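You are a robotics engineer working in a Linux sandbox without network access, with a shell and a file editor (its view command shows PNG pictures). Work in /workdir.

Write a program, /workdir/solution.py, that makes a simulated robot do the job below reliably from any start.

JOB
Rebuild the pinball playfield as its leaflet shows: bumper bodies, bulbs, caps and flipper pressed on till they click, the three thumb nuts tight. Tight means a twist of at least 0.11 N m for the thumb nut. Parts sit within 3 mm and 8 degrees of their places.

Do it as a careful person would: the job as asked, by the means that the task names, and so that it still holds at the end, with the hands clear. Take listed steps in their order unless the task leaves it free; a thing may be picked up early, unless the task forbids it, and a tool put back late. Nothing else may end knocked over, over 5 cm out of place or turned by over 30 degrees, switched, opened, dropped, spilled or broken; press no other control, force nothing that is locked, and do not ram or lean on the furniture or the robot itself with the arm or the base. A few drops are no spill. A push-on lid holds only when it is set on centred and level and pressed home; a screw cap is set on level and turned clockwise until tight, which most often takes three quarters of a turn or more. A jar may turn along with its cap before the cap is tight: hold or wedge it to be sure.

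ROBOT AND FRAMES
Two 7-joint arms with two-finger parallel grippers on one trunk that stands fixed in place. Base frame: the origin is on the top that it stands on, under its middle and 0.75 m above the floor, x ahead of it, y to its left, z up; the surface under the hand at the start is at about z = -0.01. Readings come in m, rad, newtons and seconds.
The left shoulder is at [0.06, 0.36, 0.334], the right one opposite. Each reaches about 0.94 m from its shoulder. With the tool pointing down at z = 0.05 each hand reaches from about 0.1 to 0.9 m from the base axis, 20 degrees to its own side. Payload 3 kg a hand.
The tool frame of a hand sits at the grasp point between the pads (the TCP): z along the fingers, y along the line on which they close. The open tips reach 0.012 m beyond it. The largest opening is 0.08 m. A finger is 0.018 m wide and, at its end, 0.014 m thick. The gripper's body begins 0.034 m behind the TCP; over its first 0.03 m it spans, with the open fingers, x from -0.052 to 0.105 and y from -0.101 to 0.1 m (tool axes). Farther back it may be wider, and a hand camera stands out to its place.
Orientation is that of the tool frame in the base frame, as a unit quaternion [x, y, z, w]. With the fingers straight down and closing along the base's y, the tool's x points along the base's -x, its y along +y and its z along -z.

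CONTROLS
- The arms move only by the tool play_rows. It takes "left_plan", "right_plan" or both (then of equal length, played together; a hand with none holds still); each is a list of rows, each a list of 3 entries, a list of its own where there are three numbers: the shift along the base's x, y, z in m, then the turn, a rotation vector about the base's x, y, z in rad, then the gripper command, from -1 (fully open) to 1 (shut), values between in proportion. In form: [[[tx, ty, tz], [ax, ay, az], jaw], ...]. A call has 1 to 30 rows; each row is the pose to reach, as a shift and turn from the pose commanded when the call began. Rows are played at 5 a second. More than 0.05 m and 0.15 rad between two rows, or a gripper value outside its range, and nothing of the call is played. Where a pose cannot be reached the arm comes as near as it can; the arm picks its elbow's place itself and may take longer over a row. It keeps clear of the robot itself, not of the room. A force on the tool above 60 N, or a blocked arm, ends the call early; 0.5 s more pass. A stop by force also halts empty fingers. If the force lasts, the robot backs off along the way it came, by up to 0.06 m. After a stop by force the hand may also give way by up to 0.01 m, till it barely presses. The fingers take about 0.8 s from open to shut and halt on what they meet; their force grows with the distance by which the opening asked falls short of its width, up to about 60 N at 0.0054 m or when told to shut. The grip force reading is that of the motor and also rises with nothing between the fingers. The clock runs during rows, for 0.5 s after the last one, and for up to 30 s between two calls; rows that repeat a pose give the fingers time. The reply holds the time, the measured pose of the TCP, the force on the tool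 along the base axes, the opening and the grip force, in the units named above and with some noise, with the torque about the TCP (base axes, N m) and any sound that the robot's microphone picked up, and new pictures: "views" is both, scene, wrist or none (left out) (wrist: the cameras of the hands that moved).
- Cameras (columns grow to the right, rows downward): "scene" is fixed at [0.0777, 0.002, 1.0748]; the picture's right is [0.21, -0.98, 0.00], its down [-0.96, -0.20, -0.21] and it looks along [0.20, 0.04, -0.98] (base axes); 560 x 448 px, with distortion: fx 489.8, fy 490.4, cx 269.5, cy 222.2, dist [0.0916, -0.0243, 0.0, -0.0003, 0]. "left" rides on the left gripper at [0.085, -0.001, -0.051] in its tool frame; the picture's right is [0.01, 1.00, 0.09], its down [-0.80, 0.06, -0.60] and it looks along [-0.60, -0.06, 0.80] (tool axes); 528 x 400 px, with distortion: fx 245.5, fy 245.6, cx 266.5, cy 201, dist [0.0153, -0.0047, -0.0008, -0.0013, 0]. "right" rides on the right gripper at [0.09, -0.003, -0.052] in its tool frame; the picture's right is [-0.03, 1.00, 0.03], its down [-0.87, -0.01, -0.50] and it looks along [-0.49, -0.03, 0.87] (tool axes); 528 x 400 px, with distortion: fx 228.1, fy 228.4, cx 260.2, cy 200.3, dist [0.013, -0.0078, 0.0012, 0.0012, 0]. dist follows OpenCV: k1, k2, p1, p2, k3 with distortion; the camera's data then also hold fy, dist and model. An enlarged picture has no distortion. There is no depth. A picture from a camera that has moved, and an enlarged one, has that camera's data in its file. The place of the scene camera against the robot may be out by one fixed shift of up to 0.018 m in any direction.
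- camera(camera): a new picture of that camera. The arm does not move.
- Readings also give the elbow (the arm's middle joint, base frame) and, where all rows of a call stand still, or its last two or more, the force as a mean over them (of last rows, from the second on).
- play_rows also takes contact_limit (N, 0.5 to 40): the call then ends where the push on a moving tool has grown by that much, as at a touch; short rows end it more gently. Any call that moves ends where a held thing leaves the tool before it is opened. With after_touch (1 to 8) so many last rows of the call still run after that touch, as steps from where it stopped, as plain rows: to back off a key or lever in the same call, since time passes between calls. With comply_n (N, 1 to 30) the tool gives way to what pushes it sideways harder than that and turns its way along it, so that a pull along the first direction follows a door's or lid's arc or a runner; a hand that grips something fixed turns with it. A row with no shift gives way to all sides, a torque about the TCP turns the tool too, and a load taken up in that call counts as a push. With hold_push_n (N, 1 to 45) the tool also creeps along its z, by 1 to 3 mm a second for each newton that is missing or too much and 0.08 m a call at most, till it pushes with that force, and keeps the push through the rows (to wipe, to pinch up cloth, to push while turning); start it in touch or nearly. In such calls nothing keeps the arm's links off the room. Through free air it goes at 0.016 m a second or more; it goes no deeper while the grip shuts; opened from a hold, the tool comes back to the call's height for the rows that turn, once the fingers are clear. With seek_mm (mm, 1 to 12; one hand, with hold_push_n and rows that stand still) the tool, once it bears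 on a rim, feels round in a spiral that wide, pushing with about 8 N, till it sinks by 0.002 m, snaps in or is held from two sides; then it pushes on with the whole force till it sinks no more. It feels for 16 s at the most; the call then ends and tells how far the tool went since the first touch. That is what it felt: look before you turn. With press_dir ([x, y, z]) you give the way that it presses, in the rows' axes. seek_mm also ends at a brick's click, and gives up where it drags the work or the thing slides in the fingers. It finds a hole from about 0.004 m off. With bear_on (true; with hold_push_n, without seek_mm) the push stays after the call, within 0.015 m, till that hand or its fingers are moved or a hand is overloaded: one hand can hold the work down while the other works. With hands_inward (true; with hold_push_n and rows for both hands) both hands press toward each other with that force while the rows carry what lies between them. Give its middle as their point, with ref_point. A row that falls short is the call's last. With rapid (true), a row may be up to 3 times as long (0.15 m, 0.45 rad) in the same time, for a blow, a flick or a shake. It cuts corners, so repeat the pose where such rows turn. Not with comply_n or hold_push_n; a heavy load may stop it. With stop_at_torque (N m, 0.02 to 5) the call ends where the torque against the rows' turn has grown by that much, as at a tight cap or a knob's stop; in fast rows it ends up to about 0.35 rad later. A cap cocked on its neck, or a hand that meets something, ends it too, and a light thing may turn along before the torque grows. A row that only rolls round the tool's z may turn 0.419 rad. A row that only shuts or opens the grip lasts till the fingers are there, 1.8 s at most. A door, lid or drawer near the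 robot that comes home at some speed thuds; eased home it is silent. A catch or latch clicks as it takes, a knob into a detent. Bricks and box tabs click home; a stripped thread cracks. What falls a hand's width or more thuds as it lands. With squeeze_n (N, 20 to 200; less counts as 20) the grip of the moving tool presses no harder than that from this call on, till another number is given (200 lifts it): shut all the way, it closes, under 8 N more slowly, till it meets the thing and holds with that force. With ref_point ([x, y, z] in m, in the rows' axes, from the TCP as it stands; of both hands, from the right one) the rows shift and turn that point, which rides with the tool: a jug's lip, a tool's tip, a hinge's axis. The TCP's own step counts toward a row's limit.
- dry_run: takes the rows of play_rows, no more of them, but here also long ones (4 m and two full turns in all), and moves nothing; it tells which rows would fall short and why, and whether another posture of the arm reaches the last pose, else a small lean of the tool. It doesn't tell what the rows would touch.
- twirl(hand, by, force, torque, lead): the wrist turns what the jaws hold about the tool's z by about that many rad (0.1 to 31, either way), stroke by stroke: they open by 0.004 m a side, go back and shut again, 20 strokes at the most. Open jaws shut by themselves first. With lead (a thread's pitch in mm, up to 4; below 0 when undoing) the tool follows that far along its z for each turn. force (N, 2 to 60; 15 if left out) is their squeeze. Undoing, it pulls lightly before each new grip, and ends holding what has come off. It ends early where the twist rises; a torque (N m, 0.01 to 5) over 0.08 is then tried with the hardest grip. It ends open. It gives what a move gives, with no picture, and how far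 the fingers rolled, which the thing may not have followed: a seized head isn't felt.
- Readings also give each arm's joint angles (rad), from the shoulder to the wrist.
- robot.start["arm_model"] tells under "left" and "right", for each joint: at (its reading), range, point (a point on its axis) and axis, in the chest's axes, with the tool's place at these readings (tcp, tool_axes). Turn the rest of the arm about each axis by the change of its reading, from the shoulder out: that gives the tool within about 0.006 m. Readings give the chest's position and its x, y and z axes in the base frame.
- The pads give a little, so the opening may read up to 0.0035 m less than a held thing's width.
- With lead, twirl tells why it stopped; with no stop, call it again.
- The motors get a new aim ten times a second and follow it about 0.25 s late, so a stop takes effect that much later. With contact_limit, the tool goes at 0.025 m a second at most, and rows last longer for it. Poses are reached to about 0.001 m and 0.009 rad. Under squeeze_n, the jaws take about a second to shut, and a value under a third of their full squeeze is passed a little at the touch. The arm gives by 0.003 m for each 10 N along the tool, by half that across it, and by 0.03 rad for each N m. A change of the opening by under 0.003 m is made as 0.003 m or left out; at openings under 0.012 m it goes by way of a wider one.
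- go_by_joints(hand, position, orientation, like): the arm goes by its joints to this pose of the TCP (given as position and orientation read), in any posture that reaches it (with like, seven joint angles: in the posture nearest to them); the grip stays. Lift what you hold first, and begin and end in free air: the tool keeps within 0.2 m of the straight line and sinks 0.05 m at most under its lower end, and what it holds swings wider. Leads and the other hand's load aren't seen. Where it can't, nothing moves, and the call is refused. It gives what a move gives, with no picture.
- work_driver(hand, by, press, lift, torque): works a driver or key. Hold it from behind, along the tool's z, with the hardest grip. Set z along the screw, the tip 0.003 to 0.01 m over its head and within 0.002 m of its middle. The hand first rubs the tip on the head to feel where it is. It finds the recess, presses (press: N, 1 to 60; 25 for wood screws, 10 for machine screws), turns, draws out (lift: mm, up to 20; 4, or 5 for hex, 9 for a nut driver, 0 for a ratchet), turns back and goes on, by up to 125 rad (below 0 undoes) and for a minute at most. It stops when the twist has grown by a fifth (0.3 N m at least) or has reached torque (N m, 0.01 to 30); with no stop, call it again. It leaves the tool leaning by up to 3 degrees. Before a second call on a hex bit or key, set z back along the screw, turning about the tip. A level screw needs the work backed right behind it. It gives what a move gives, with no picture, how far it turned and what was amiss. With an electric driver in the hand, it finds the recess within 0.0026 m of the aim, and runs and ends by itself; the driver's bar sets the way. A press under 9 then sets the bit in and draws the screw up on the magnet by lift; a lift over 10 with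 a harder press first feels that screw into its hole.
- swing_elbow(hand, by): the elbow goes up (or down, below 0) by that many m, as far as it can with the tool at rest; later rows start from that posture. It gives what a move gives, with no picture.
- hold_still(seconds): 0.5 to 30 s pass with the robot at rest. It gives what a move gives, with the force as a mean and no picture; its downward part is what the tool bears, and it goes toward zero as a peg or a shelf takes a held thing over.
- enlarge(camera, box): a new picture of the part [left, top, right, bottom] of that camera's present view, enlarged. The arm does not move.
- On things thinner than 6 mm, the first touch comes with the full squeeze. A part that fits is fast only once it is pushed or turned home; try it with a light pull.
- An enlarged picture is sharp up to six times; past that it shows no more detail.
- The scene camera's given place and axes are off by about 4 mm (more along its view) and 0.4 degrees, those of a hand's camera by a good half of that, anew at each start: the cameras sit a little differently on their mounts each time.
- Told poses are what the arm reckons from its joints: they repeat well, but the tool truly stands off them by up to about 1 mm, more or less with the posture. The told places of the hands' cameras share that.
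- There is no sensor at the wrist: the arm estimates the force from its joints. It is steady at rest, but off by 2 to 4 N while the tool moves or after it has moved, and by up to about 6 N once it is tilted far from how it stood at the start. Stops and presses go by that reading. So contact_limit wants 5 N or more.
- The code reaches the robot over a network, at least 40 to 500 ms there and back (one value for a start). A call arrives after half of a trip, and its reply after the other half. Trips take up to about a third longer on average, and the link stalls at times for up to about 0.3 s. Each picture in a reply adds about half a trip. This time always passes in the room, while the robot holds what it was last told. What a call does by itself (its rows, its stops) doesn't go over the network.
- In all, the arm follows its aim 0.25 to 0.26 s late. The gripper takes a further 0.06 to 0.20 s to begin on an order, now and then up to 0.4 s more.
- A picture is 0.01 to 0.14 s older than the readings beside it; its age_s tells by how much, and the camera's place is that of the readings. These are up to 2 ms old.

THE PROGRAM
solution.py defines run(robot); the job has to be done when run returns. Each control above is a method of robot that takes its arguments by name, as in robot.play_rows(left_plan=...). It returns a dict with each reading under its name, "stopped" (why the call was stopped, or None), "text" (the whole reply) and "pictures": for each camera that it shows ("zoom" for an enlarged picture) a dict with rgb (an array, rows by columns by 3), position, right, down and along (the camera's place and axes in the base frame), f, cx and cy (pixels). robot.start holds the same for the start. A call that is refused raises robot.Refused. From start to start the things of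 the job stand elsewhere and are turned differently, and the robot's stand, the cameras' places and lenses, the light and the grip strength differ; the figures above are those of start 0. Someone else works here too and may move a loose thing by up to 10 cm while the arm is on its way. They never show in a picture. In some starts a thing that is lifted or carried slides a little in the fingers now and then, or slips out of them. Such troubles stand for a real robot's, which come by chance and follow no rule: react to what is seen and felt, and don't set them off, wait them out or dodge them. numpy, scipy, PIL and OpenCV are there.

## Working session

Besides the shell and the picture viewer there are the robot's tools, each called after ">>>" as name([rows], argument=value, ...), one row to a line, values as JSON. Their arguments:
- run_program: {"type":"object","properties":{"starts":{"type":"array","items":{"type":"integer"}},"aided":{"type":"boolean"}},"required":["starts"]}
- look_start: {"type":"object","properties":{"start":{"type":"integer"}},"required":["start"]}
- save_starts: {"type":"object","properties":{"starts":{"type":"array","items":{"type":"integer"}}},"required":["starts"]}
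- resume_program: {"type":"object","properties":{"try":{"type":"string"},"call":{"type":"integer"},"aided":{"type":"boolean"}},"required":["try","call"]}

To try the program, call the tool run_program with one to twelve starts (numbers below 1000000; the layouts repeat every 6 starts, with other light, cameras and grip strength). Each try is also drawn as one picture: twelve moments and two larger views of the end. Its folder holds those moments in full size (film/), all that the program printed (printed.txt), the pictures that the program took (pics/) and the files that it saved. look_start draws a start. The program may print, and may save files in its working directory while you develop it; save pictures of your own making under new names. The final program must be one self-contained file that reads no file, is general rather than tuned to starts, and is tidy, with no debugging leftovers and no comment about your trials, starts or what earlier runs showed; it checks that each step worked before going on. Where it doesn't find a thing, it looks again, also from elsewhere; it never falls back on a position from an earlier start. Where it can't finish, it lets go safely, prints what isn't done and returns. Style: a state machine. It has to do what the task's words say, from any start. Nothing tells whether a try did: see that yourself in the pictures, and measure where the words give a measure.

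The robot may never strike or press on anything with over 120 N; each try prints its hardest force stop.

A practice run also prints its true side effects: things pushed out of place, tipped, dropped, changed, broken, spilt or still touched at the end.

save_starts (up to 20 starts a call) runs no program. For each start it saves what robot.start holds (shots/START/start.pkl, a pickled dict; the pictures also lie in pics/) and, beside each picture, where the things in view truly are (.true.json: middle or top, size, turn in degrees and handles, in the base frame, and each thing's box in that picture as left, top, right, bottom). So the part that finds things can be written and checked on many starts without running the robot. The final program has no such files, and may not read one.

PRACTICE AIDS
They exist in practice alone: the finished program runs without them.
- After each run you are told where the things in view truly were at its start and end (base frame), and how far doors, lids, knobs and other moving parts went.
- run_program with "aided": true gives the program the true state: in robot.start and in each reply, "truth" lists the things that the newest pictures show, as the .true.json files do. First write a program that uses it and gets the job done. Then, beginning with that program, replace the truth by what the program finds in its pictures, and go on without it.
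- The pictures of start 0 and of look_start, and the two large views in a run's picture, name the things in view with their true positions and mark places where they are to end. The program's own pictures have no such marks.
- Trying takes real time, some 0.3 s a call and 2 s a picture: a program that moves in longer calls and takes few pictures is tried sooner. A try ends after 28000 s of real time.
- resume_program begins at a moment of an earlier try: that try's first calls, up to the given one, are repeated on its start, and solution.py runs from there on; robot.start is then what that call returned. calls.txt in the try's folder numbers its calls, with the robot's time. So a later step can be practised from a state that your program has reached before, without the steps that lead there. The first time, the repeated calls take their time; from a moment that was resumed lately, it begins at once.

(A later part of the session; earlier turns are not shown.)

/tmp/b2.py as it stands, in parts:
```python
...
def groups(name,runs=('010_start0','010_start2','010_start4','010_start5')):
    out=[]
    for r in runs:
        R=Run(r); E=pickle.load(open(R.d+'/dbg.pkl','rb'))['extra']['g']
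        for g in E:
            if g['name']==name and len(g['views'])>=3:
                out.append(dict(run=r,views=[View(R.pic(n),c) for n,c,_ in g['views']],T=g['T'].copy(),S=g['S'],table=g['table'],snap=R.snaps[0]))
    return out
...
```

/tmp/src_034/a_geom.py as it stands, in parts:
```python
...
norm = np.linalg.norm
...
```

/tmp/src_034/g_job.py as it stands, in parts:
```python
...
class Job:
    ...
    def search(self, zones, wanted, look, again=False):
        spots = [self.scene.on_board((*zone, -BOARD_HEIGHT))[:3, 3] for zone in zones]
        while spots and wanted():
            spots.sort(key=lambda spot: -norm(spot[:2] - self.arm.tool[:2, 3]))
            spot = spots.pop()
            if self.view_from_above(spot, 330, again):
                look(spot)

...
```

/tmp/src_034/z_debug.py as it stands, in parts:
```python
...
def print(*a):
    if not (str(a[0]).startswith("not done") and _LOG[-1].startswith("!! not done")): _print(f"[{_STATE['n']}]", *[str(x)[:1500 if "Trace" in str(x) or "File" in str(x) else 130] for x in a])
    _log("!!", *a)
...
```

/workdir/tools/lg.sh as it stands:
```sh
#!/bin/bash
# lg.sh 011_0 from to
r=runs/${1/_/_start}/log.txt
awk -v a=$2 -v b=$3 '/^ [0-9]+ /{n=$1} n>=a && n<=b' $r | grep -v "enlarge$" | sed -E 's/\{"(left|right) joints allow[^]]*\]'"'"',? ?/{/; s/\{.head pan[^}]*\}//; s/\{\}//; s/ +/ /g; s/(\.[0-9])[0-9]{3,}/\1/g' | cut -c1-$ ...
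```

```bash
cd /workdir && for s in 68 72 75; do echo == $s; grep -n "STOP" runs/034_start$s/log.txt | grep -v -E "STOP contact|twist" | cut -c1-420; done; grep -n "STOP" runs/032_start63/log.txt | grep -v -E "STOP contact|twist" | cut -c1-420
```

```text
== 68
210: 120 t162.2 play_ r (7, [0.0, 0.0, -6.7]) {'contact_limit': 8} P [383.3, 149.1, 60.9] F [-0.8, -0.2, 2.4] w 29.0  STOP stopped in row 7 (right hand): contact
344: 196 t271.6 play_ r (7, [0.0, 0.0, -6.8]) {'contact_limit': 8} P [383.3, 149.8, 82.8] F [0.1, -1.1, 0.8] w 57.3  STOP stopped in row 7 (right hand): contact
440: 248 t340.9 play_ r (13, [0.0, 0.0, -32.1]) {'contact_limit': 8} P [383.9, 149.8, 131.6] F [-0.7, 0.0, 0.9] w 47.1  STOP stopped in row 4 (right hand): contact
442: 250 t347.6 play_ r (8, [0.0, 0.0, 0.0]) {'hold_push_n': 12, 'press_dir': [-0.0, -0.0, -1.0], 'seek_mm': 2.5} P [381.7, 150.2, 122.2] F [0.8, 1.0, 1.3] w 47.1 {'the right tool went since the first touch': '[-0.0025, -0.0002, -0.0092]'} STOP stopped in row 8 (right hand): it sank and bears again, or is held from two sides; the commanded pose is now the measured one
444: 252 t352.8 play_ r (9, [0.0, 0.0, -8.2]) {'contact_limit': 8} P [382.6, 149.6, 95.9] F [0.4, -0.8, 2.5] w 47.1 {'heard': 'snap'} STOP stopped in row 9 (right hand): contact
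458: 262 t367.9 play_ r (8, [0.2, -0.1, -11.6]) {'contact_limit': 6} P [383.1, 150.0, 107.8] F [-0.8, -0.9, 1.8] w 33.1  STOP stopped in row 8 (right hand): contact
504: 289 t403.9 play_ r (14, [0.0, 0.0, -32.8]) {'contact_limit': 8} P [409.9, 55.8, 124.1] F [-0.5, 0.8, 0.1] w 47.8  STOP stopped in row 7 (right hand): contact
506: 291 t408.4 play_ r (8, [0.0, 0.0, 0.0]) {'hold_push_n': 12, 'press_dir': [-0.0, -0.0, -1.0], 'seek_mm': 2.5} P [410.8, 56.2, 97.2] F [-0.9, 0.2, 1.9] w 47.8 {'the right tool went since the first touch': '[0.0001, 0.0002, -0.0007]', 'heard': 'snap'} STOP stopped in row 8 (right hand): it sank and bears again, or is held from two sides; the commanded pose is now the measured one
522: 303 t424.9 play_ r (8, [0.1, -0.4, -11.2]) {'contact_limit': 6} P [411.1, 56.9, 108.0] F [-0.8, -0.9, 1.7] w 33.8  STOP stopped in row 8 (right hand): contact
568: 330 t459.3 play_ r (8, [0.0, 0.0, -7.1]) {'contact_limit': 8} P [382.8, 149.7, 111.7] F [-0.1, -0.3, 1.0] w 10.8  STOP stopped in row 8 (right hand): contact
581: 339 t472.0 play_ r (8, [0.2, 0.2, -11.1]) {'contact_limit': 6} P [382.5, 150.3, 121.5] F [-0.4, 0.1, 1.7] w 0.0  STOP stopped in row 8 (right hand): contact
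629: 368 t510.3 play_ r (7, [0.0, 0.0, -6.2]) {'contact_limit': 8} P [412.3, 56.3, 112.3] F [-0.2, -0.4, 2.1] w 10.1  STOP stopped in row 7 (right hand): contact
643: 378 t523.9 play_ r (8, [-0.2, 0.1, -10.9]) {'contact_limit': 6} P [411.3, 57.4, 121.5] F [-0.5, -0.5, 0.8] w 0.0  STOP stopped in row 8 (right hand): contact
694: 410 t575.9 play_ l (8, [0.0, 0.0, -7.4]) {'contact_limit': 8} P [383.8, 149.1, 110.1] F [-1.7, -0.1, 0.7] w 57.5  STOP stopped in row 8 (left hand): contact
695: 411 t578.4 play_ l (8, [0.0, 0.0, 0.0]) {'hold_push_n': 12, 'press_dir': [-0.0, 0.0, -1.0]} P [383.5, 149.8, 108.6] F [-4.4, 0.6, 3.8] w 57.5 {'heard': 'snap'} STOP stopped in row 8 (left hand): the force on the tool passed its limit at 91 N (the readings are from after the stop); the commanded pose is now the measured one
706: 418 t589.3 play_ l (8, [-0.2, 0.1, -11.4]) {'contact_limit': 6} P [384.0, 149.5, 125.8] F [0.8, 0.5, 0.7] w 0.0  STOP stopped in row 8 (left hand): contact
708: 420 t592.8 play_ l (8, [0.0, 0.0, 0.0]) {'hold_push_n': 28, 'press_dir': [-0.18010427514599758, 0.11716670059562657, -0.9766444667050899]} P [383.3, 147.4, 126.1] F [-2.3, -1.0, -2.3] w 0.0  STOP stopped in row 3 (left hand): the force on the tool passed its limit at 73 N (the readings are from after the stop); the commanded pose is now the measured one
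763: 452 t637.0 play_ l (8, [-0.1, -0.6, -11.0]) {'contact_limit': 6} P [412.4, 56.3, 127.0] F [-1.8, 1.2, 0.1] w 0.0  STOP stopped in row 8 (left hand): contact
859: 507 t717.5 play_ r (8, [0.0, 0.0, -7.8]) {'contact_limit': 8} P [291.2, 45.0, 62.0] F [0.0, 1.4, 2.4] w 64.9 {'heard': 'snap'} STOP stopped in row 8 (right hand): contact
872: 516 t731.9 play_ r (8, [-0.3, 0.0, -10.6]) {'contact_limit': 6} P [301.7, 26.4, 76.3] F [0.8, 0.7, 3.3] w 0.0  STOP stopped in row 8 (right hand): contact
967: 570 t807.7 play_ r (7, [0.0, 0.0, -6.6]) {'contact_limit': 8} P [322.3, -56.7, 65.2] F [0.3, -1.6, 3.7] w 15.4  STOP stopped in row 7 (right hand): contact
1015: 596 t844.7 play_ r (8, [0.0, 0.0, -7.5]) {'contact_limit': 8} P [293.8, -22.3, 65.8] F [-0.6, 0.1, 2.1] w 15.9  STOP stopped in row 8 (right hand): contact
1114: 652 t923.7 play_ l (7, [0.0, 0.0, -9.1]) {'contact_limit': 6} P [387.7, -43.5, 92.3] F [-0.9, 0.8, 0.9] w 16.8  STOP stopped in row 5 (left hand): contact
1161: 680 t1087.7 play_ l (7, [0.0, 0.0, -9.8]) {'contact_limit': 6} P [321.9, -55.9, 91.9] F [-0.5, 1.2, -0.2] w 16.6  STOP stopped in row 5 (left hand): contact
1208: 708 t1252.9 play_ l (7, [0.0, 0.0, -9.5]) {'contact_limit': 6} P [293.9, -22.6, 91.7] F [-0.9, -0.1, -0.2] w 16.8  STOP stopped in row 5 (left hand): contact
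== 72
219: 134 t207.1 play_ r (7, [0.0, 0.0, -6.9]) {'contact_limit': 8} P [444.4, 26.5, 46.7] F [0.6, -0.3, 2.7] w 27.2  STOP stopped in row 7 (right hand): contact
316: 187 t285.3 play_ r (8, [0.0, 0.0, -7.5]) {'contact_limit': 8} P [444.5, 26.0, 66.9] F [-1.2, 1.0, 1.2] w 52.4  STOP stopped in row 8 (right hand): contact
365: 214 t330.0 play_ l (7, [0.0, 0.0, -6.7]) {'contact_limit': 8} P [439.1, 115.3, 82.1] F [0.6, 0.0, 2.1] w 42.8  STOP stopped in row 6 (left hand): contact
379: 224 t344.9 play_ l (8, [0.4, 0.7, -10.6]) {'contact_limit': 6} P [438.6, 114.4, 92.7] F [-0.7, -0.5, 0.9] w 31.0  STOP stopped in row 6 (left hand): contact
423: 249 t381.1 play_ l (12, [0.0, 0.0, -29.9]) {'contact_limit': 8} P [443.0, 26.6, 105.2] F [-1.1, -0.1, 2.3] w 43.4  STOP stopped in row 6 (left hand): contact
435: 257 t393.8 play_ l (8, [0.4, 0.5, -10.6]) {'contact_limit': 6} P [444.0, 26.8, 92.5] F [-0.6, -0.7, 0.8] w 30.4  STOP stopped in row 7 (left hand): contact
481: 284 t430.5 play_ l (7, [0.0, 0.0, -6.9]) {'contact_limit': 8} P [439.2, 115.2, 95.3] F [0.0, 0.3, 0.1] w 9.7  STOP stopped in row 6 (left hand): contact
495: 294 t445.3 play_ l (8, [0.1, 0.2, -11.4]) {'contact_limit': 6} P [439.3, 114.2, 104.0] F [-0.9, -0.8, 1.7] w 0.0  STOP stopped in row 8 (left hand): contact
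543: 323 t486.2 play_ l (7, [0.0, 0.0, -6.8]) {'contact_limit': 8} P [442.4, 26.5, 95.4] F [0.2, -0.2, 1.1] w 8.6  STOP stopped in row 6 (left hand): contact
558: 334 t501.5 play_ l (8, [-0.0, 0.7, -10.9]) {'contact_limit': 6} P [443.3, 26.4, 104.0] F [-0.1, -0.4, 1.8] w 0.0  STOP stopped in row 7 (left hand): contact
592: 358 t541.2 play_ r (8, [0.7, 0.2, -11.0]) {'contact_limit': 6} P [444.2, 26.9, 104.3] F [-0.5, -2.5, 1.6] w 0.0  STOP stopped in row 8 (right hand): contact
595: 361 t547.2 play_ r (8, [0.0, 0.0, 0.0]) {'hold_push_n': 45, 'press_dir': [-0.15122046506446749, -0.15263668169878614, -0.9766444667050899]} P [444.6, 29.0, 104.4] F [0.1, 0.0, 2.8] w 0.0 {'heard': 'snap'} STOP stopped in row 3 (right hand): the force on the tool passed its limit at 60 N (the readings are from after the stop); the commanded pose is now the measured one
651: 394 t597.5 play_ l (8, [0.0, 0.2, -11.1]) {'contact_limit': 6} P [439.1, 114.6, 107.6] F [0.8, 0.9, 1.5] w 0.0  STOP stopped in row 8 (left hand): contact
697: 421 t636.6 play_ l (7, [0.0, 0.0, -6.7]) {'contact_limit': 8} P [443.8, 25.7, 92.8] F [0.8, 1.0, 1.2] w 52.0  STOP stopped in row 7 (left hand): contact
710: 430 t650.5 play_ l (8, [-0.1, 0.1, -11.1]) {'contact_limit': 6} P [443.3, 26.4, 107.6] F [-0.3, 0.1, 2.5] w 0.0  STOP stopped in row 8 (left hand): contact
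756: 457 t688.7 play_ l (7, [0.0, 0.0, -6.8]) {'contact_limit': 8} P [456.7, -49.2, 55.9] F [-1.1, 0.6, 0.9] w 8.6  STOP stopped in row 7 (left hand): contact
805: 484 t727.3 play_ l (7, [0.0, 0.0, -6.5]) {'contact_limit': 8} P [333.9, 40.8, 50.0] F [1.0, -0.6, -0.3] w 59.2  STOP stopped in row 7 (left hand): contact
819: 494 t743.8 play_ l (8, [-0.4, 0.3, -10.8]) {'contact_limit': 6} P [340.9, 24.0, 62.7] F [-0.8, 0.2, 0.7] w 0.0  STOP stopped in row 8 (left hand): contact
922: 543 t821.9 play_ r (7, [0.0, 0.0, -6.6]) {'contact_limit': 8} P [401.6, -56.8, 53.4] F [-1.1, 0.3, 3.0] w 13.9  STOP stopped in row 7 (right hand): contact
1018: 595 t900.1 play_ r (8, [0.0, 0.0, -7.6]) {'contact_limit': 8} P [321.8, -17.0, 52.7] F [-0.1, -0.6, 2.8] w 14.2  STOP stopped in row 8 (right hand): contact
1113: 647 t975.4 play_ l (6, [0.0, 0.0, -8.1]) {'contact_limit': 6} P [401.0, -56.7, 78.1] F [-0.2, 0.3, 1.3] w 16.0  STOP stopped in row 4 (left hand): contact
1162: 677 t1188.9 play_ l (6, [0.0, 0.0, -8.6]) {'contact_limit': 6} P [340.0, -54.0, 78.4] F [-1.7, -1.0, 1.9] w 15.3  STOP stopped in row 3 (left hand): contact
1211: 707 t1409.9 play_ l (7, [0.0, 0.0, -9.0]) {'contact_limit': 6} P [322.9, -17.8, 78.8] F [-1.1, -0.7, 2.1] w 16.0  STOP stopped in row 4 (left hand): contact
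== 75
170: 101 t127.5 play_ l (8, [0.0, 0.0, -7.9]) {'contact_limit': 8} P [450.8, 69.4, 49.0] F [-0.2, -1.0, 1.0] w 27.8  STOP stopped in row 8 (left hand): contact
221: 130 t175.2 play_ r (7, [0.0, 0.0, -6.6]) {'contact_limit': 8} P [443.8, -21.0, 49.3] F [-1.7, -0.8, 0.1] w 27.8  STOP stopped in row 7 (right hand): contact
381: 220 t291.1 play_ r (8, [0.5, -0.2, -10.6]) {'contact_limit': 6} P [449.2, 69.6, 95.9] F [-0.6, 0.7, -0.1] w 31.9  STOP stopped in row 8 (right hand): contact
428: 248 t331.4 play_ l (8, [0.0, 0.0, -7.4]) {'contact_limit': 8} P [444.2, -21.2, 84.1] F [-0.5, -1.6, 0.2] w 44.3 {'heard': 'snap'} STOP stopped in row 8 (left hand): contact
442: 258 t344.3 play_ l (8, [0.3, -0.3, -11.1]) {'contact_limit': 6} P [444.3, -21.2, 95.5] F [0.4, -0.9, 1.4] w 31.3  STOP stopped in row 8 (left hand): contact
488: 285 t376.1 play_ l (7, [0.0, 0.0, -7.0]) {'contact_limit': 8} P [449.0, 69.5, 98.7] F [-0.4, -0.6, 0.8] w 9.7  STOP stopped in row 7 (left hand): contact
501: 294 t387.7 play_ l (8, [-0.0, -0.1, -11.7]) {'contact_limit': 6} P [449.8, 69.2, 108.6] F [0.0, -0.6, -0.4] w 0.0  STOP stopped in row 7 (left hand): contact
550: 324 t423.6 play_ l (7, [0.0, 0.0, -6.4]) {'contact_limit': 8} P [444.3, -21.7, 98.4] F [0.1, -0.9, 0.7] w 9.7  STOP stopped in row 7 (left hand): contact
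563: 333 t435.7 play_ l (8, [0.5, 0.1, -11.0]) {'contact_limit': 6} P [444.9, -21.9, 108.7] F [-0.9, -2.1, 1.2] w 0.0  STOP stopped in row 8 (left hand): contact
566: 336 t441.1 play_ l (8, [0.0, 0.0, 0.0]) {'hold_push_n': 45, 'press_dir': [-0.15234471095813018, 0.15151460225804697, -0.9766444667050899]} P [446.0, -23.4, 108.1] F [0.3, -1.5, 0.5] w 0.0 {'heard': 'snap'} STOP stopped in row 2 (left hand): the force on the tool passed its limit at 60 N (the readings are from after the stop); the commanded pose is now the measured one
608: 359 t466.2 play_ l (8, [0.0, 0.0, -7.6]) {'contact_limit': 8} P [449.8, 68.9, 96.5] F [0.3, 0.4, 3.0] w 52.7  STOP stopped in row 8 (left hand): contact
622: 369 t479.0 play_ l (8, [-0.4, 0.5, -10.6]) {'contact_limit': 6} P [449.8, 69.5, 113.3] F [-0.2, -0.9, 0.0] w 0.0  STOP stopped in row 7 (left hand): contact
681: 405 t524.4 play_ l (8, [0.2, -0.2, -11.1]) {'contact_limit': 6} P [444.9, -21.0, 112.0] F [-0.3, -0.7, 1.6] w 0.0  STOP stopped in row 8 (left hand): contact
727: 432 t560.3 play_ r (4, [0.0, 0.0, -7.5]) {'contact_limit': 8} P [448.4, -98.7, 78.6] F [-0.8, 1.2, -0.7] w 8.4  STOP stopped in row 4 (right hand): contact
768: 456 t600.1 play_ l (8, [0.0, 0.0, -7.1]) {'contact_limit': 8} P [363.0, 108.3, 51.3] F [0.4, -1.3, 1.2] w 60.8  STOP stopped in row 8 (left hand): contact
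812: 481 t631.5 play_ l (4, [0.0, 0.0, -9.8]) {'contact_limit': 8} P [334.6, 6.7, 63.0] F [0.8, -1.4, 1.1] w 60.8  STOP stopped in row 3 (left hand): contact
825: 490 t645.2 play_ l (8, [-0.2, 0.3, -10.8]) {'contact_limit': 6} P [338.4, -13.1, 67.7] F [0.6, -1.2, 1.6] w 0.0  STOP stopped in row 7 (left hand): contact
923: 547 t728.1 play_ r (7, [0.0, 0.0, -6.5]) {'contact_limit': 8} P [329.0, -91.5, 56.9] F [-1.9, 1.7, -1.0] w 14.6  STOP stopped in row 7 (right hand): contact
972: 574 t761.1 play_ r (8, [0.0, 0.0, -7.2]) {'contact_limit': 8} P [315.4, -52.0, 56.2] F [-1.0, 0.4, -0.5] w 14.6  STOP stopped in row 8 (right hand): contact
1067: 626 t828.9 play_ l (6, [0.0, 0.0, -8.5]) {'contact_limit': 6} P [390.5, -101.9, 82.1] F [0.3, -0.8, 1.2] w 15.4  STOP stopped in row 4 (left hand): contact
1116: 656 t1027.3 play_ l (7, [0.0, 0.0, -9.4]) {'contact_limit': 6} P [329.0, -91.3, 81.4] F [-0.1, -0.7, 1.3] w 16.2  STOP stopped in row 4 (left hand): contact
1159: 684 t1233.1 play_ l (8, [0.0, 0.0, -7.3]) {'contact_limit': 8} P [356.0, 102.7, 47.9] F [0.3, -1.9, 1.0] w 15.1  STOP stopped in row 8 (left hand): contact
1201: 708 t1259.9 play_ l (6, [0.0, 0.0, -8.4]) {'contact_limit': 6} P [315.0, -51.5, 81.8] F [0.3, -0.5, 2.0] w 16.5  STOP stopped in row 4 (left hand): contact
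232: 134 t176.9 play_ r (8, [0.0, 0.0, -7.2]) {'contact_limit': 8} P [443.8, -21.0, 50.0] F [-0.2, -4.0, 1.8] w 27.8  STOP stopped in row 8 (right hand): contact
280: 160 t209.4 play_ r (7, [0.0, 0.0, -6.8]) {'contact_limit': 8} P [449.6, 69.9, 70.8] F [0.1, -2.2, 0.5] w 53.5  STOP stopped in row 7 (right hand): contact
328: 186 t243.0 play_ r (7, [0.0, 0.0, -7.0]) {'contact_limit': 8} P [445.4, -22.4, 71.1] F [1.3, -0.7, -0.3] w 53.5  STOP stopped in row 7 (right hand): contact
377: 213 t277.1 play_ r (8, [0.0, 0.0, -7.1]) {'contact_limit': 8} P [449.7, 69.8, 85.6] F [0.2, -3.3, 2.3] w 44.0  STOP stopped in row 7 (right hand): contact
391: 223 t289.4 play_ r (8, [0.4, 0.1, -11.8]) {'contact_limit': 6} P [449.0, 68.9, 97.0] F [1.2, -0.9, -0.5] w 31.0  STOP stopped in row 7 (right hand): contact
436: 249 t323.2 play_ l (13, [0.0, 0.0, -30.3]) {'contact_limit': 8} P [445.2, -22.1, 110.1] F [0.9, 0.8, -0.6] w 44.5  STOP stopped in row 7 (left hand): contact
438: 251 t331.0 play_ l (8, [0.0, 0.0, 0.0]) {'hold_push_n': 12, 'press_dir': [-0.0, 0.0, -1.0], 'seek_mm': 2.5} P [443.9, -22.0, 84.8] F [0.7, 0.9, 0.4] w 44.2 {'the left tool went since the first touch': '[-0.0012, 0.0001, -0.0254]', 'heard': 'snap'} STOP stopped in row 8 (left hand): it sank and bears again, or is held from two sides; the commanded pose is now the measured one
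440: 253 t333.1 play_ l (2, [0.0, 0.0, -1.8]) {'contact_limit': 8} P [443.9, -22.0, 84.8] F [1.2, 1.4, 0.9] w 44.2  STOP stopped in row 2 (left hand): contact
453: 262 t345.4 play_ l (8, [0.1, 0.6, -11.3]) {'contact_limit': 6} P [444.4, -22.3, 96.3] F [0.3, 1.7, 0.0] w 31.2  STOP stopped in row 8 (left hand): contact
499: 289 t375.9 play_ l (8, [0.0, 0.0, -7.2]) {'contact_limit': 8} P [449.9, 68.6, 99.5] F [1.2, 0.6, 1.1] w 10.0  STOP stopped in row 6 (left hand): contact
513: 299 t388.2 play_ l (8, [0.4, 0.6, -11.0]) {'contact_limit': 6} P [449.7, 67.9, 109.2] F [-0.4, 0.9, 0.6] w 0.0  STOP stopped in row 7 (left hand): contact
516: 302 t393.7 play_ l (8, [0.0, 0.0, 0.0]) {'hold_push_n': 45, 'press_dir': [-0.1720581700879799, 0.12869177036744103, -0.9766444667050899]} P [450.0, 67.0, 109.2] F [1.3, 0.2, 0.2] w 0.0 {'heard': 'snap'} STOP stopped in row 4 (left hand): the force on the tool passed its limit at 78 N (the readings are from after the stop); the commanded pose is now the measured one
558: 325 t419.0 play_ l (9, [0.0, 0.0, -8.1]) {'contact_limit': 8} P [443.9, -23.1, 104.0] F [-0.1, 0.6, 0.0] w 10.0  STOP stopped in row 4 (left hand): contact
560: 327 t423.3 play_ l (8, [0.0, 0.0, 0.0]) {'hold_push_n': 12, 'press_dir': [-0.0, 0.0, -1.0], 'seek_mm': 2.5} P [443.4, -22.7, 98.4] F [0.0, 2.0, 3.0] w 10.0 {'the left tool went since the first touch': '[-0.0005, 0.0007, -0.0057]'} STOP stopped in row 8 (left hand): it sank and bears again, or is held from two sides; the commanded pose is now the measured one
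562: 329 t425.7 play_ l (3, [0.0, 0.0, -2.6]) {'contact_limit': 8} P [443.5, -23.0, 98.5] F [0.8, 0.9, -0.7] w 10.0  STOP stopped in row 3 (left hand): contact
575: 338 t437.2 play_ l (7, [-0.1, -0.5, -10.3]) {'contact_limit': 6} P [444.3, -22.6, 109.4] F [0.2, 1.1, -0.1] w 0.0  STOP stopped in row 7 (left hand): contact
578: 341 t442.6 play_ l (8, [0.0, 0.0, 0.0]) {'hold_push_n': 45, 'press_dir': [-0.15216742877055783, 0.15169264740153893, -0.9766444667050899]} P [444.4, -23.3, 109.7] F [1.9, -0.5, 1.8] w 0.0 {'heard': 'snap'} STOP stopped in row 3 (left hand): the force on the tool passed its limit at 60 N (the readings are from after the stop); the commanded pose is now the measured one
620: 364 t469.9 play_ l (7, [0.0, 0.0, -6.8]) {'contact_limit': 8} P [449.7, 68.6, 96.8] F [0.8, 1.8, 1.5] w 52.5  STOP stopped in row 7 (left hand): contact
633: 373 t482.4 play_ l (8, [0.5, 0.3, -11.1]) {'contact_limit': 6} P [449.5, 68.4, 114.2] F [0.1, 0.5, 0.2] w 0.0  STOP stopped in row 6 (left hand): contact
693: 410 t527.5 play_ l (8, [0.3, -0.1, -11.3]) {'contact_limit': 6} P [445.2, -21.9, 114.1] F [-0.2, -0.4, -0.1] w 0.0  STOP stopped in row 7 (left hand): contact
789: 465 t604.3 play_ l (4, [0.0, 0.0, -9.8]) {'contact_limit': 8} P [333.3, 5.5, 63.4] F [0.8, 0.9, -1.0] w 61.0  STOP stopped in row 4 (left hand): contact
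791: 467 t609.3 play_ l (8, [0.0, 0.0, 0.0]) {'hold_push_n': 12, 'press_dir': [-0.0, 0.0, -1.0], 'seek_mm': 2.5} P [333.7, 6.4, 53.7] F [-0.2, 1.7, 5.9] w 61.0 {'the left tool went since the first touch': '[0.0002, 0.0006, -0.0095]'} STOP stopped in row 8 (left hand): it sank and bears again, or is held from two sides; the commanded pose is now the measured one
793: 469 t611.4 play_ l (4, [0.0, 0.0, -3.2]) {'contact_limit': 8} P [333.7, 6.3, 53.7] F [-0.7, 2.5, 4.8] w 61.0  STOP stopped in row 4 (left hand): contact
805: 477 t624.9 play_ l (8, [-0.2, 0.4, -11.0]) {'contact_limit': 6} P [339.2, -14.0, 68.3] F [1.0, 0.0, 0.1] w 0.0  STOP stopped in row 6 (left hand): contact
852: 505 t670.1 play_ r (14, [0.0, 0.0, -32.6]) {'contact_limit': 8} P [391.3, -101.9, 79.8] F [0.4, -0.7, 0.5] w 14.5  STOP stopped in row 9 (right hand): contact
900: 531 t701.3 play_ r (7, [0.0, 0.0, -6.5]) {'contact_limit': 8} P [329.2, -91.5, 56.4] F [1.5, -1.2, -0.2] w 14.0  STOP stopped in row 7 (right hand): contact
949: 558 t733.5 play_ r (7, [0.0, 0.0, -7.0]) {'contact_limit': 8} P [315.9, -52.1, 56.5] F [0.8, -0.6, -0.6] w 14.7  STOP stopped in row 7 (right hand): contact
1046: 612 t802.4 play_ l (7, [0.0, 0.0, -9.2]) {'contact_limit': 6} P [390.7, -101.9, 82.0] F [1.4, 1.0, 0.5] w 15.5  STOP stopped in row 5 (left hand): contact
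1095: 642 t997.8 play_ l (7, [0.0, 0.0, -9.3]) {'contact_limit': 6} P [328.5, -92.5, 81.4] F [1.2, 0.8, 0.7] w 16.3  STOP stopped in row 5 (left hand): contact
1180: 694 t1233.9 play_ l (7, [0.0, 0.0, -9.2]) {'contact_limit': 6} P [316.0, -52.4, 82.5] F [0.9, 0.6, 0.5] w 16.3  STOP stopped in row 4 (left hand): contact
```

```bash
cd /workdir && cat > tools/fs.py <<'EOF'
import glob,re,sys
for f in sorted(glob.glob('/workdir/runs/*/log.txt')):
    if f.split('/')[-2][:3] < (sys.argv[1] if len(sys.argv)>1 else '000'): continue
    st=''
    for l in open(f):
        if l.startswith('=='): st=' '.join(l.split()[1:4])
        m=re.search(r'row (\d+).*passed its limit at (\d+) N',l)
        if m:
            o=re.search(r"'(hold_push_n|contact_limit)': (\d+)",l)
            print(f.split('/')[-2],l.split()[0],l.split()[3],st,o and o.group(1)[:4]+o.group(2),'row',m.group(1),m.group(2)+'N','snap' if 'snap' in l else '')
EOF
python3 tools/fs.py 011; tools/lg.sh 034_68 408 424 200 | grep -v fit#
```

```text
011_start3 204 r grip chrome ring None row 4 65N 
011_start3 205 r carry chrome ring None row 2 77N 
011_start3 !! right carry chrome ring None row 2 77N 
011_start3 206 r recover chrome ring None row 5 76N 
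011_start3 207 r carry chrome ring None row 2 92N 
011_start3 !! right carry chrome ring None row 2 92N 
018_start19 770 r drag orange shield hold10 row 2 60N 
018_start22 290 l press white bulb hold45 row 8 60N snap
018_start24 316 l press white bulb hold45 row 3 60N snap
018_start28 451 r sink_in green post cont8 row 14 60N 
022_start20 403 l press red cap hold45 row 2 73N 
022_start21 609 l grip orange shield None row 1 60N 
022_start22 493 l sink_in white flipper None row 1 60N 
023_start31 378 l press white bulb hold45 row 3 66N snap
026_start42 289 l press white bulb hold45 row 3 61N snap
026_start43 129 r sink_in yellow skirt None row 1 60N 
026_start43 294 l press white bulb None row 5 60N snap
026_start45 317 l press white bulb hold45 row 4 61N snap
029_start51 376 l approach white flipper hold25 row 6 63N 
029_start51 445 l approach white flipper hold25 row 5 60N 
030_start51 87 l approach yellow skirt None row 1 60N 
030_start51 202 l approach red body cont8 row 5 60N 
032_start54 540 r sink_in green post None row 1 60N 
032_start60 320 l press white bulb hold45 row 3 60N snap
032_start60 357 l press white bulb hold45 row 4 66N snap
032_start63 302 l press white bulb hold45 row 4 78N snap
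032_start63 341 l press white bulb hold45 row 3 60N snap
032_start64 563 r sink_in green post cont8 row 7 60N 
034_start68 411 l sink_in red cap hold12 row 8 91N snap
034_start68 420 l press red cap hold28 row 3 73N 
034_start72 361 r press white bulb hold45 row 3 60N snap
034_start75 336 l press white bulb hold45 row 2 60N snap
 408 t572.4 play_ l (1, [0.1, -0.5, -1.2]) P [383.4, 149.1, 117.5] F [-1.1, 0.0, -0.4] w 57.5 
 off [ 0.3 0.24 8.41 0.01 -0.06 0.15]
== insert red cap at (-75, 42) (after call 408)
== sink_in red cap at (-75, 42) (after call 408)
 409 t573.5 play_ l (2, [0.0, 0.0, -3.4]) {'contact_limit': 8} P [383.2, 149.1, 114.5] F [-1.8, -1.3, 0.1] w 57.5 
 410 t575.9 play_ l (8, [0.0, 0.0, -7.4]) {'contact_limit': 8} P [383.8, 149.1, 110.1] F [-1.7, -0.1, 0.7] w 57.5 STOP stopped in row 8 (left hand): contact
 411 t578.4 play_ l (8, [0.0, 0.0, 0.0]) {'hold_push_n': 12, 'press_dir': [-0.0, 0.0, -1.0]} P [383.5, 149.8, 108.6] F [-4.4, 0.6, 3.8] w 57.5 {'heard': 'snap'} STOP stopped in row 8 (left hand): the 
 off [-0.43 0.03 -0.49 0.01 0.08 -0.07]
 412 t580.9 play_ l (2, [0.0, 0.0, 0.0]) P [383.5, 149.8, 108.6] F [-0.8, -0.4, -0.2] w 73.4 
 413 t582.3 play_ l (3, [0.0, 0.0, 25.0]) P [384.0, 149.7, 133.2] F [-1.0, -0.1, -0.5] w 73.4 
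 CAME cap False [0.97] 0.5
== press red cap at (-75, 42) (after call 414)
 415 t584.4 play_ l (4, [-0.6, -0.1, 13.4]) P [383.1, 149.6, 146.3] F [-1.7, -0.2, -1.0] w 73.4 
 416 t585.9 play_ l (1, [0.0, 0.0, 0.0]) P [383.1, 149.7, 146.2] F [-1.7, -0.2, -1.0] w 0.0 
 417 t587.0 play_ l (2, [0.3, -0.1, -12.3]) P [383.6, 149.5, 134.3] F [-0.4, 0.8, -0.1] w 0.0 
 418 t589.3 play_ l (8, [-0.2, 0.1, -11.4]) {'contact_limit': 6} P [384.0, 149.5, 125.8] F [0.8, 0.5, 0.7] w 0.0 STOP stopped in row 8 (left hand): contact
 419 t591.6 play_ l (8, [0.0, 0.0, 0.0]) {'hold_push_n': 12, 'press_dir': [-0.0, 0.0, -1.0]} P [384.1, 149.3, 125.7] F [-3.8, 3.9, 7.0] w 0.0 
 420 t592.8 play_ l (8, [0.0, 0.0, 0.0]) {'hold_push_n': 28, 'press_dir': [-0.1, 0.1, -0.9]} P [383.3, 147.4, 126.1] F [-2.3, -1.0, -2.3] w 0.0 STOP stopped in row 3 (left hand): the force on the tool
 421 t594.1 play_ l (3, [0.0, 0.0, 20.0]) P [384.2, 149.4, 145.3] F [-0.4, 0.2, -1.1] w 0.0 
 422 t596.0 play_ l (1, [0.0, 0.0, 0.0]) P [384.2, 149.3, 145.2] F [-0.4, 0.2, -1.2] w 73.6 
== verify red cap at (-75, 42) (after call 422)
 seated [ 0.12 0.16 -0.24 -0. -0.01 -0.06]
== choose blue cap at (17, 52) (after call 423)
 424 dry every row is in reach
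 plan 0.1 left MOUNT [442.34 427.45 17.66 -21.67 -0. 0. ] [411.45 56.75 109.15 -79.44 -0. -0. ] cpu 0.1
== approach blue cap at (17, 52) (after call 424)
```

```bash
cd /workdir && ls runs/034_start68; grep -E "^ *(411|420)\b" runs/034_start68/calls.txt | cut -c1-700; grep -A3 "== choose red cap" runs/034_start{68,74}/log.txt runs/022_start20/log.txt runs/033_start62/log.txt runs/032_start56/log.txt runs/026_start{44,50}/log.txt| grep plan | cut -c1-220; tools/lg.sh 022_20 393 406 200 | grep -v fit#
```

```text
calls.txt
dbg.pkl
film
film.png
log.txt
pics
printed.txt
solution.py
411 578.4 s play_rows
420 592.8 s play_rows
runs/034_start74/log.txt-   plan 0.8 left MOUNT [444.57 297.5   17.72 -17.06  -0.     0.  ] [383.   149.65 109.2  -49.3    0.     0.  ] cpu 0.1
runs/033_start62/log.txt-   plan 0.8 left MOUNT [444.39 297.27  17.22 -17.5   -0.     0.  ] [383.43 149.28 108.58 -49.33  -0.     0.  ] cpu 0.1
 393 t561.1 play_ l (8, [0.0, 0.0, -7.3]) {'contact_limit': 8} P [383.3, 149.3, 109.3] F [0.3, 0.7, 2.0] w 56.4 STOP stopped in row 8 (left hand): contact
 394 t563.4 play_ l (8, [0.0, 0.0, 0.0]) {'hold_push_n': 12, 'press_dir': [-0.0, 0.0, -1.0]} P [383.5, 149.1, 108.4] F [0.6, 0.2, 2.4] w 56.4 {'heard': 'snap'} 
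 off [-0.24 -0.09 -0.05 0.23 0.01 -0.19]
 395 t564.6 play_ l (2, [0.0, 0.0, 0.0]) P [383.5, 149.1, 108.4] F [0.4, 0.6, 1.3] w 63.6 
 396 t565.9 play_ l (3, [0.0, 0.0, 25.0]) P [383.0, 149.5, 133.3] F [0.1, 0.6, 0.5] w 63.6 
== press red cap at (-75, 42) (after call 396)
 397 t567.3 play_ l (4, [0.3, -0.3, 12.5]) P [384.0, 149.5, 145.3] F [0.8, 0.5, 0.2] w 63.6 
 398 t568.8 play_ l (1, [0.0, 0.0, 0.0]) P [383.9, 149.5, 145.2] F [0.9, 0.4, 0.1] w 0.0 
 399 t569.8 play_ l (2, [-0.6, -0.3, -12.1]) P [382.9, 149.2, 133.8] F [-0.4, 1.1, 1.6] w 0.0 
 400 t572.0 play_ l (8, [0.4, -0.0, -11.7]) {'contact_limit': 6} P [383.5, 148.6, 126.1] F [-0.9, 1.5, 1.5] w 0.0 STOP stopped in row 7 (left hand): contact
 401 t574.2 play_ l (8, [0.0, 0.0, 0.0]) {'hold_push_n': 12, 'press_dir': [-0.0, 0.0, -1.0]} P [383.5, 148.7, 125.9] F [-0.5, 2.0, 6.2] w 0.0 
 402 t576.5 play_ l (8, [0.0, 0.0, 0.0]) {'hold_push_n': 28, 'press_dir': [-0.1, 0.1, -0.9]} P [383.7, 148.5, 125.6] F [-13.0, 12.3, 33.3] w 0.0 
 403 t577.5 play_ l (8, [0.0, 0.0, 0.0]) {'hold_push_n': 45, 'press_dir': [-0.1, 0.1, -0.9]} P [383.9, 148.3, 126.0] F [0.3, 1.1, 3.5] w 0.0 STOP stopped in row 2 (left hand): the force on the tool pa
 404 t578.7 play_ l (3, [0.0, 0.0, 20.0]) P [383.6, 148.6, 145.2] F [0.3, 0.0, 0.4] w 0.0 
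 405 t580.1 play_ l (1, [0.0, 0.0, 0.0]) P [383.6, 148.6, 145.2] F [0.2, 0.0, 0.7] w 73.0 
== verify red cap at (-75, 42) (after call 405)
 seated [-0.1 -0.05 -0.03 -0. 0.05 -0.08]
== choose blue cap at (17, 52) (after call 406)
```

```bash
cd /workdir && python3 - <<'EOF'
import glob,re,collections
C=collections.Counter(); multi=[]
for f in sorted(glob.glob('/workdir/runs/*/log.txt')):
    if f.split('/')[-2][:3] < '018': continue
    ev=[];st='';part=''
    for l in open(f):
        if l.startswith('== choose'):
            if ev:
                C[(part,tuple(ev))]+=1
                if len(ev)>1: multi.append((f.split('/')[-2],part,ev))
            ev=[]; part=l.split()[3]
        if l.startswith('=='): st=l.split()[1]
        m=re.search(r"'heard': '([^']*)'",l)
        if m and re.search('snap|pop|click',m.group(1)):
            o=re.search(r"'(hold_push_n|contact_limit)': (\d+)",l)
            ev.append(st+':'+(o.group(2) if o else '-')+':'+m.group(1))
for k,v in sorted(C.items()): print(v,k)
EOF
ls tools; cat tools/hook*.py 2>/dev/null | head -5
```

```text
4 ('body', ('press:12:snap',))
25 ('body', ('press:28:snap',))
52 ('body', ('press:45:snap',))
1 ('body', ('press:6:snap',))
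35 ('body', ('sink_in:12:snap',))
16 ('body', ('sink_in:8:snap',))
3 ('bulb', ('press:-:snap',))
4 ('bulb', ('press:12:snap',))
26 ('bulb', ('press:28:snap',))
62 ('bulb', ('press:45:snap',))
23 ('bulb', ('sink_in:12:snap',))
15 ('bulb', ('sink_in:8:snap',))
12 ('cap', ('press:12:snap',))
52 ('cap', ('press:28:snap',))
13 ('cap', ('press:45:snap',))
2 ('cap', ('press:6:snap',))
45 ('cap', ('sink_in:12:snap',))
1 ('cap', ('sink_in:8:pop', 'sink_in:-:snap'))
9 ('cap', ('sink_in:8:snap',))
2 ('flipper', ('press:12:snap',))
22 ('flipper', ('press:28:snap',))
13 ('flipper', ('press:45:snap',))
1 ('flipper', ('press:6:snap',))
1 ('flipper', ('sink_in:-:snap',))
16 ('flipper', ('sink_in:12:snap',))
11 ('flipper', ('sink_in:8:snap',))
base.py
build.py
bundle.py
dev.py
e_.py
ed.py
edge.py
fall.py
fitboard.py
fs.py
lg.sh
maps.py
mech.py
offline.py
pm.py
rand.py
rv.py
st.py
t2_.py
t_.py
u.py
```

```bash
cd /workdir && cat > solution.py <<'EOF'
import numpy as np, re
def run(robot):
    st={'r':robot.hold_still(seconds=0.5)}
    def P(): return np.array(st['r']['left_position'])*1000
    def go(tag,rows,show=True,**k):
        r=st['r']=robot.play_rows(left_plan=[[[x/1000 for x in d],[0,0,0],1.0] for d in rows],**k)
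        m=re.search(r'row (\d+).*limit at (\d+)',str(r['stopped']))
        if show or m: print(tag,P().round(1).tolist(),r['left_force'],m and m.groups(),r.get('heard') or '')
    def to(p,n,**k):
        d=np.array(p)-P(); go('to',[d*(i+1)/n for i in range(n)],False,**k)
    print(st['r']['left_joint angles'],[k for k in st['r'] if 'joint' in k], robot.start.get('arm_model',{}).get('left',{}).get('range'))
    to((383.3,149.5,146),3); go('shut',[(0,0,0)],False)
    for v in ['lean','lean','lean','flat','flat','flat','pos','pos','pos']:
        to((383.3,149.5,134),2); to((383.3,149.5,123),8,contact_limit=6)
        if v=='pos':
            go('pos28',[(0,0,-0.7*(i+1)) for i in range(12)]); go('pos45',[(0,0,-0.7*(i+1)) for i in range(7)])
        else:
            w=[-0.18,0.117,-0.9766] if v=='lean' else [0,0,-1]
            go('p12',[(0,0,0)]*8,False,hold_push_n=12,press_dir=[0,0,-1]); go(v+'28',[(0,0,0)]*8,hold_push_n=28,press_dir=w); go(v+'45',[(0,0,0)]*8,hold_push_n=45,press_dir=w)
        go('up',[(0,0,5*(i+1)) for i in range(5)],False)
    print(st['r']['left_joint angles'])
EOF
```

```text
(no output)
```

>>> resume_program(try="runs/034_start68", call=414, aided=true)

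```text
start 68: the program ran to its end; ended at 676 s after 54 calls; force stops 15, the hardest at 97 N; side effects: none; picture: runs/035_start68/film.png
truly, at the start (base frame, m): bumper skirt middle [0.267, 0.253, 0.006], turned -59.0 degrees; bumper ring middle [0.534, -0.113, 0.034], turned -79.0 degrees; bumper skirt middle [0.187, 0.358, 0.006], turned -146.0 degrees; bumper ring middle [0.551, -0.206, 0.034], turned -79.0 degrees; green post middle [0.152, 0.215, 0.012], turned 69.0 degrees; green post middle [0.184, 0.076, 0.012], turned 74.0 degrees; green post middle [0.141, 0.116, 0.012], turned 96.0 degrees; slingshot shield middle [0.37, -0.163, 0.011], turned -76.0 degrees; purple target middle [0.474, -0.22, 0.028], turned -79.0 degrees; red bumper body middle [0.355, 0.27, 0.019], turned 117.0 degrees; white bulb middle [0.452, -0.102, 0.022], turned 101.0 degrees; red bumper cap middle [0.444, 0.298, 0.01], turned 95.0 degrees; blue bumper body middle [0.338, 0.378, 0.019], turned 91.0 degrees; white bulb middle [0.461, -0.148, 0.022], turned 101.0 degrees; blue bumper cap middle [0.442, 0.428, 0.01], turned 77.0 degrees; thumb nut middle [0.233, -0.085, 0.005], turned 126.0 degrees
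truly, at the end (base frame, m): bumper skirt middle [0.383, 0.149, 0.047], turned -79.0 degrees; bumper ring middle [0.383, 0.15, 0.044], turned -79.0 degrees; bumper skirt middle [0.411, 0.057, 0.047], turned 101.0 degrees; bumper ring middle [0.412, 0.057, 0.044], turned -79.0 degrees; green post middle [0.152, 0.215, 0.012], turned 69.0 degrees; green post middle [0.184, 0.076, 0.012], turned 74.0 degrees; green post middle [0.141, 0.116, 0.012], turned 96.0 degrees; slingshot shield middle [0.37, -0.163, 0.011], turned -76.0 degrees; purple target middle [0.474, -0.22, 0.028], turned -79.0 degrees; white bulb middle [0.411, 0.057, 0.095], turned 114.0 degrees; red bumper cap middle [0.383, 0.15, 0.101], turned 67.0 degrees; blue bumper body middle [0.411, 0.057, 0.075], turned 78.0 degrees; blue bumper cap middle [0.442, 0.428, 0.01], turned 77.0 degrees; thumb nut middle [0.233, -0.085, 0.005], turned 126.0 degrees; thumb nut middle [0.199, -0.047, 0.005], turned 104.0 degrees; thumb nut middle [0.245, -0.215, 0.005], turned 128.0 degrees
[-0.562, -0.155, 1.21, 2.765, 0.325, 0.45, -0.517] ['left_joint angles', 'right_joint angles'] [[-2.86234, 2.86234], [-1.72788, 1.72788], [-2.86234, 2.86234], [0.10472, 3.03687], [-2.86234, 2.86234], [-0.57596, 3.12414], [-3.64774, 2.07694]]
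lean28 [382.3, 147.3, 126.0] [-3.1, -3.1, -1.7] ('3', '63') 
lean45 [384.8, 148.9, 126.1] [-0.8, 0.2, -0.7] ('3', '97') 
lean28 [383.7, 148.8, 125.4] [-15.5, 7.9, 28.2] None 
lean45 [384.1, 148.8, 125.7] [-1.8, 0.4, 3.4] ('2', '72') 
lean28 [384.3, 149.2, 126.1] [-1.9, 1.2, 4.0] ('3', '63') 
lean45 [384.7, 149.0, 126.0] [-3.3, 0.6, 2.6] ('3', '73') 
flat28 [384.0, 149.3, 125.5] [-15.9, 10.2, 27.2] None 
flat45 [384.2, 149.2, 125.8] [-4.3, 2.2, 8.7] ('2', '71') 
flat28 [383.7, 148.5, 126.0] [-3.7, 1.8, 10.1] ('3', '76') 
flat45 [384.4, 148.0, 125.8] [-0.2, 0.2, 1.9] ('3', '82') 
flat28 [384.4, 148.4, 126.0] [-0.2, 1.2, 2.5] ('3', '73') 
flat45 [385.3, 147.5, 125.9] [-1.9, -1.0, 2.1] ('2', '72') 
pos28 [384.3, 148.2, 126.0] [-1.6, 0.1, 2.4] ('11', '63') 
pos45 [384.5, 148.0, 125.5] [-24.7, 14.4, 42.1] None 
pos28 [384.5, 148.8, 126.1] [0.3, 0.1, 1.2] ('11', '64') 
pos45 [384.8, 148.7, 125.4] [-25.7, 14.1, 44.6] None 
pos28 [384.4, 148.4, 126.2] [-1.0, 0.1, 1.9] ('11', '68') 
pos45 [385.2, 147.6, 126.1] [-1.6, 1.0, 3.9] ('7', '62') 
[-0.527, -0.23, 1.173, 2.719, 0.401, 0.597, -0.574]
```

```bash
cd /workdir && cat > tools/pr.py <<'EOF'
import glob,re,collections,numpy as np,sys
D=collections.defaultdict(list)
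for f in sorted(glob.glob('/workdir/runs/*/log.txt')):
    run=f.split('/')[-2]
    if run[:3] < sys.argv[1]: continue
    L=int(run.split('start')[1])%6
    for l in open(f):
        if l.startswith('=='): w=l.split(); st=w[1]; part=w[3] if len(w)>3 else ''
        m=re.search(r"play_ (\w).*'hold_push_n': (28|45).* P (\[.*?\]) F (\[.*?\])",l)
        if m and st=='press' and 'STOP' not in l:
            P,F=np.array(eval(m.group(3))),np.array(eval(m.group(4)))
            u=np.array([60,360 if m.group(1)=='l' else -360])-P[:2]; d=np.linalg.norm(u); u/=d
            D[(int(d//40*40),m.group(2))].append((F[:2]@u,np.cross(u,F[:2]),F[2]))
for k,v in sorted(D.items()):
    v=np.array(v); print(k,len(v),v.mean(0).round(1),v.std(0).round(1),'max',v[:,0].max().round(1))
EOF
python3 -W ignore tools/pr.py 022
```

```text
(360, '28') 5 [10.6 -0.7 30.3] [4.5 2.8 2.2] max 17.6
(360, '45') 1 [15.4  2.3 48.9] [0. 0. 0.] max 15.4
(400, '28') 67 [ 4.1 -0.2 29.5] [2.7 1.6 1.7] max 11.1
(400, '45') 22 [ 5.9  0.1 47.1] [2.8 1.7 1. ] max 12.7
(440, '28') 63 [ 4.5  0.  29.5] [2.6 1.7 1.3] max 9.2
(440, '45') 17 [ 5.7  0.2 47.8] [2.8 1.7 1.1] max 8.8
(480, '28') 95 [ 4.4  0.1 29.5] [2.9 1.5 1.2] max 10.2
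(480, '45') 32 [ 5.9 -0.6 47.5] [3.  1.4 1.3] max 11.5
(520, '28') 71 [ 4.4 -0.  29.8] [3.  1.9 1.1] max 11.9
(520, '45') 27 [ 5.3  1.5 47.5] [3.2 2.9 1.1] max 13.0
(560, '28') 27 [ 6.1  0.4 30.2] [1.9 1.4 0.7] max 9.7
(560, '45') 12 [ 8.1  1.3 47.7] [2.  1.6 1. ] max 10.9
(600, '28') 24 [ 4.1  1.2 29.4] [2.4 1.4 0.7] max 9.0
(600, '45') 14 [ 4.5  2.5 46.8] [3.1 2.  1. ] max 9.5
```

```bash
cd /workdir && for r in 034_start68 034_start74 022_start20; do echo $r; awk '/== choose blue cap/{exit} {print}' runs/$r/log.txt | grep -E "play_ l|go_by" | sed -E 's/\(.*\) +//; s/\{[^}]*\}//g; s/ F .*//' | awk '{printf "%s %s %s%s%s; ", $1,$3,$6,$7,$8}' | cut -c1-900; echo; done; grep -c "joints allow" runs/034_start68/log.txt; grep -E "^ (40[0-9]|41[0-9]) " runs/034_start68/log.txt | grep -o "joints allow.*" | head -2 | cut -c1-300
```

```text
034_start68
1 play_ [470.0,440.2,379.7]; 3 play_ [440.7,538.2,360.1]; 21 go_by [441.2,-537.3,360.3]; 22 play_ [281.9,33.8,216.1]; 24 play_ [378.0,63.0,175.7]; 26 play_ [372.3,17.4,314.6]; 28 play_ [397.2,120.5,208.8]; 30 play_ [323.2,69.7,192.0]; 32 play_ [360.4,136.0,329.5]; 33 play_ [360.3,135.9,329.3]; 36 play_ [391.5,-159.3,251.7]; 44 play_ [396.5,-160.3,243.7]; 59 play_ [330.6,-237.5,255.8]; 77 play_ [212.5,-58.8,254.9]; 87 play_ [440.9,537.7,359.7]; 390 go_by [441.1,-537.7,359.7]; 392 play_ [442.8,296.3,146.9]; 394 play_ [445.0,297.5,44.1]; 396 play_ [444.4,297.9,37.8]; 397 play_ [444.4,297.5,17.6]; 398 play_ [444.3,297.5,17.7]; 399 play_ [444.6,297.7,35.2]; 400 play_ [444.8,297.9,35.3]; 401 play_ [382.8,149.5,154.5]; 403 play_ [383.6,149.6,135.3]; 404 play_ [383.4,149.3,124.4]; 407 play_ [383.2,149.9,118.6]; 408 play_ [383.4,149.1,117.5]; 409 play_ [383.2,149.1,114.5]; 410 play_ [383.8,149.1,

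034_start74
1 play_ [448.0,422.9,379.9]; 3 play_ [440.4,537.6,360.4]; 21 go_by [440.6,-537.9,360.2]; 22 play_ [300.6,21.3,224.3]; 24 play_ [383.4,48.2,178.7]; 26 play_ [347.4,-0.8,316.1]; 28 play_ [380.3,126.6,217.4]; 30 play_ [322.2,90.4,195.0]; 32 play_ [380.4,113.2,346.6]; 33 play_ [380.4,113.1,346.5]; 36 play_ [398.8,-185.1,264.9]; 44 play_ [403.6,-186.5,255.5]; 53 play_ [337.9,-265.7,260.6]; 59 play_ [216.0,-89.0,260.7]; 66 play_ [133.6,127.7,261.2]; 72 play_ [333.3,293.2,260.9]; 79 play_ [439.8,537.6,359.9]; 389 play_ [444.3,297.1,146.8]; 391 play_ [444.9,297.8,44.1]; 393 play_ [444.9,297.4,38.3]; 394 play_ [444.0,297.5,18.0]; 395 play_ [444.0,297.5,18.1]; 396 play_ [444.0,297.9,35.5]; 397 play_ [444.3,297.8,35.6]; 398 play_ [382.4,150.0,154.6]; 400 play_ [383.3,150.0,135.8]; 401 play_ [381.9,149.7,123.0]; 404 play_ [383.7,149.9,120.3]; 405 play_ [382.9,149.9,117.2]; 406 play_ [382.3,150.0,113

022_start20
1 play_ [460.1,479.7,380.0]; 3 play_ [440.8,537.5,359.7]; 20 play_ [276.8,39.1,212.5]; 22 play_ [377.2,72.1,174.4]; 24 play_ [373.6,28.4,313.2]; 26 play_ [400.2,126.4,205.8]; 28 play_ [323.8,69.1,190.6]; 30 play_ [352.8,135.1,323.6]; 31 play_ [353.0,135.2,323.9]; 34 play_ [386.4,-155.4,249.1]; 42 play_ [392.0,-158.5,239.9]; 50 play_ [326.9,-232.7,254.9]; 55 play_ [207.6,-55.8,254.2]; 60 play_ [440.6,537.2,360.4]; 373 go_by [440.8,-537.6,359.8]; 375 play_ [443.0,298.2,145.2]; 377 play_ [445.4,297.8,44.0]; 379 play_ [444.0,296.9,36.5]; 380 play_ [444.9,297.1,16.8]; 381 play_ [444.9,297.4,16.7]; 382 play_ [444.6,297.7,34.4]; 383 play_ [444.7,297.6,34.3]; 384 play_ [383.2,149.0,153.5]; 386 play_ [383.7,149.0,135.2]; 387 play_ [383.8,149.2,122.5]; 390 play_ [383.3,147.9,118.8]; 391 play_ [383.3,150.0,116.1]; 392 play_ [382.7,149.6,113.7]; 393 play_ [383.3,149.3,109.3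]; 394 play_ [383.5,149.1,

0
```

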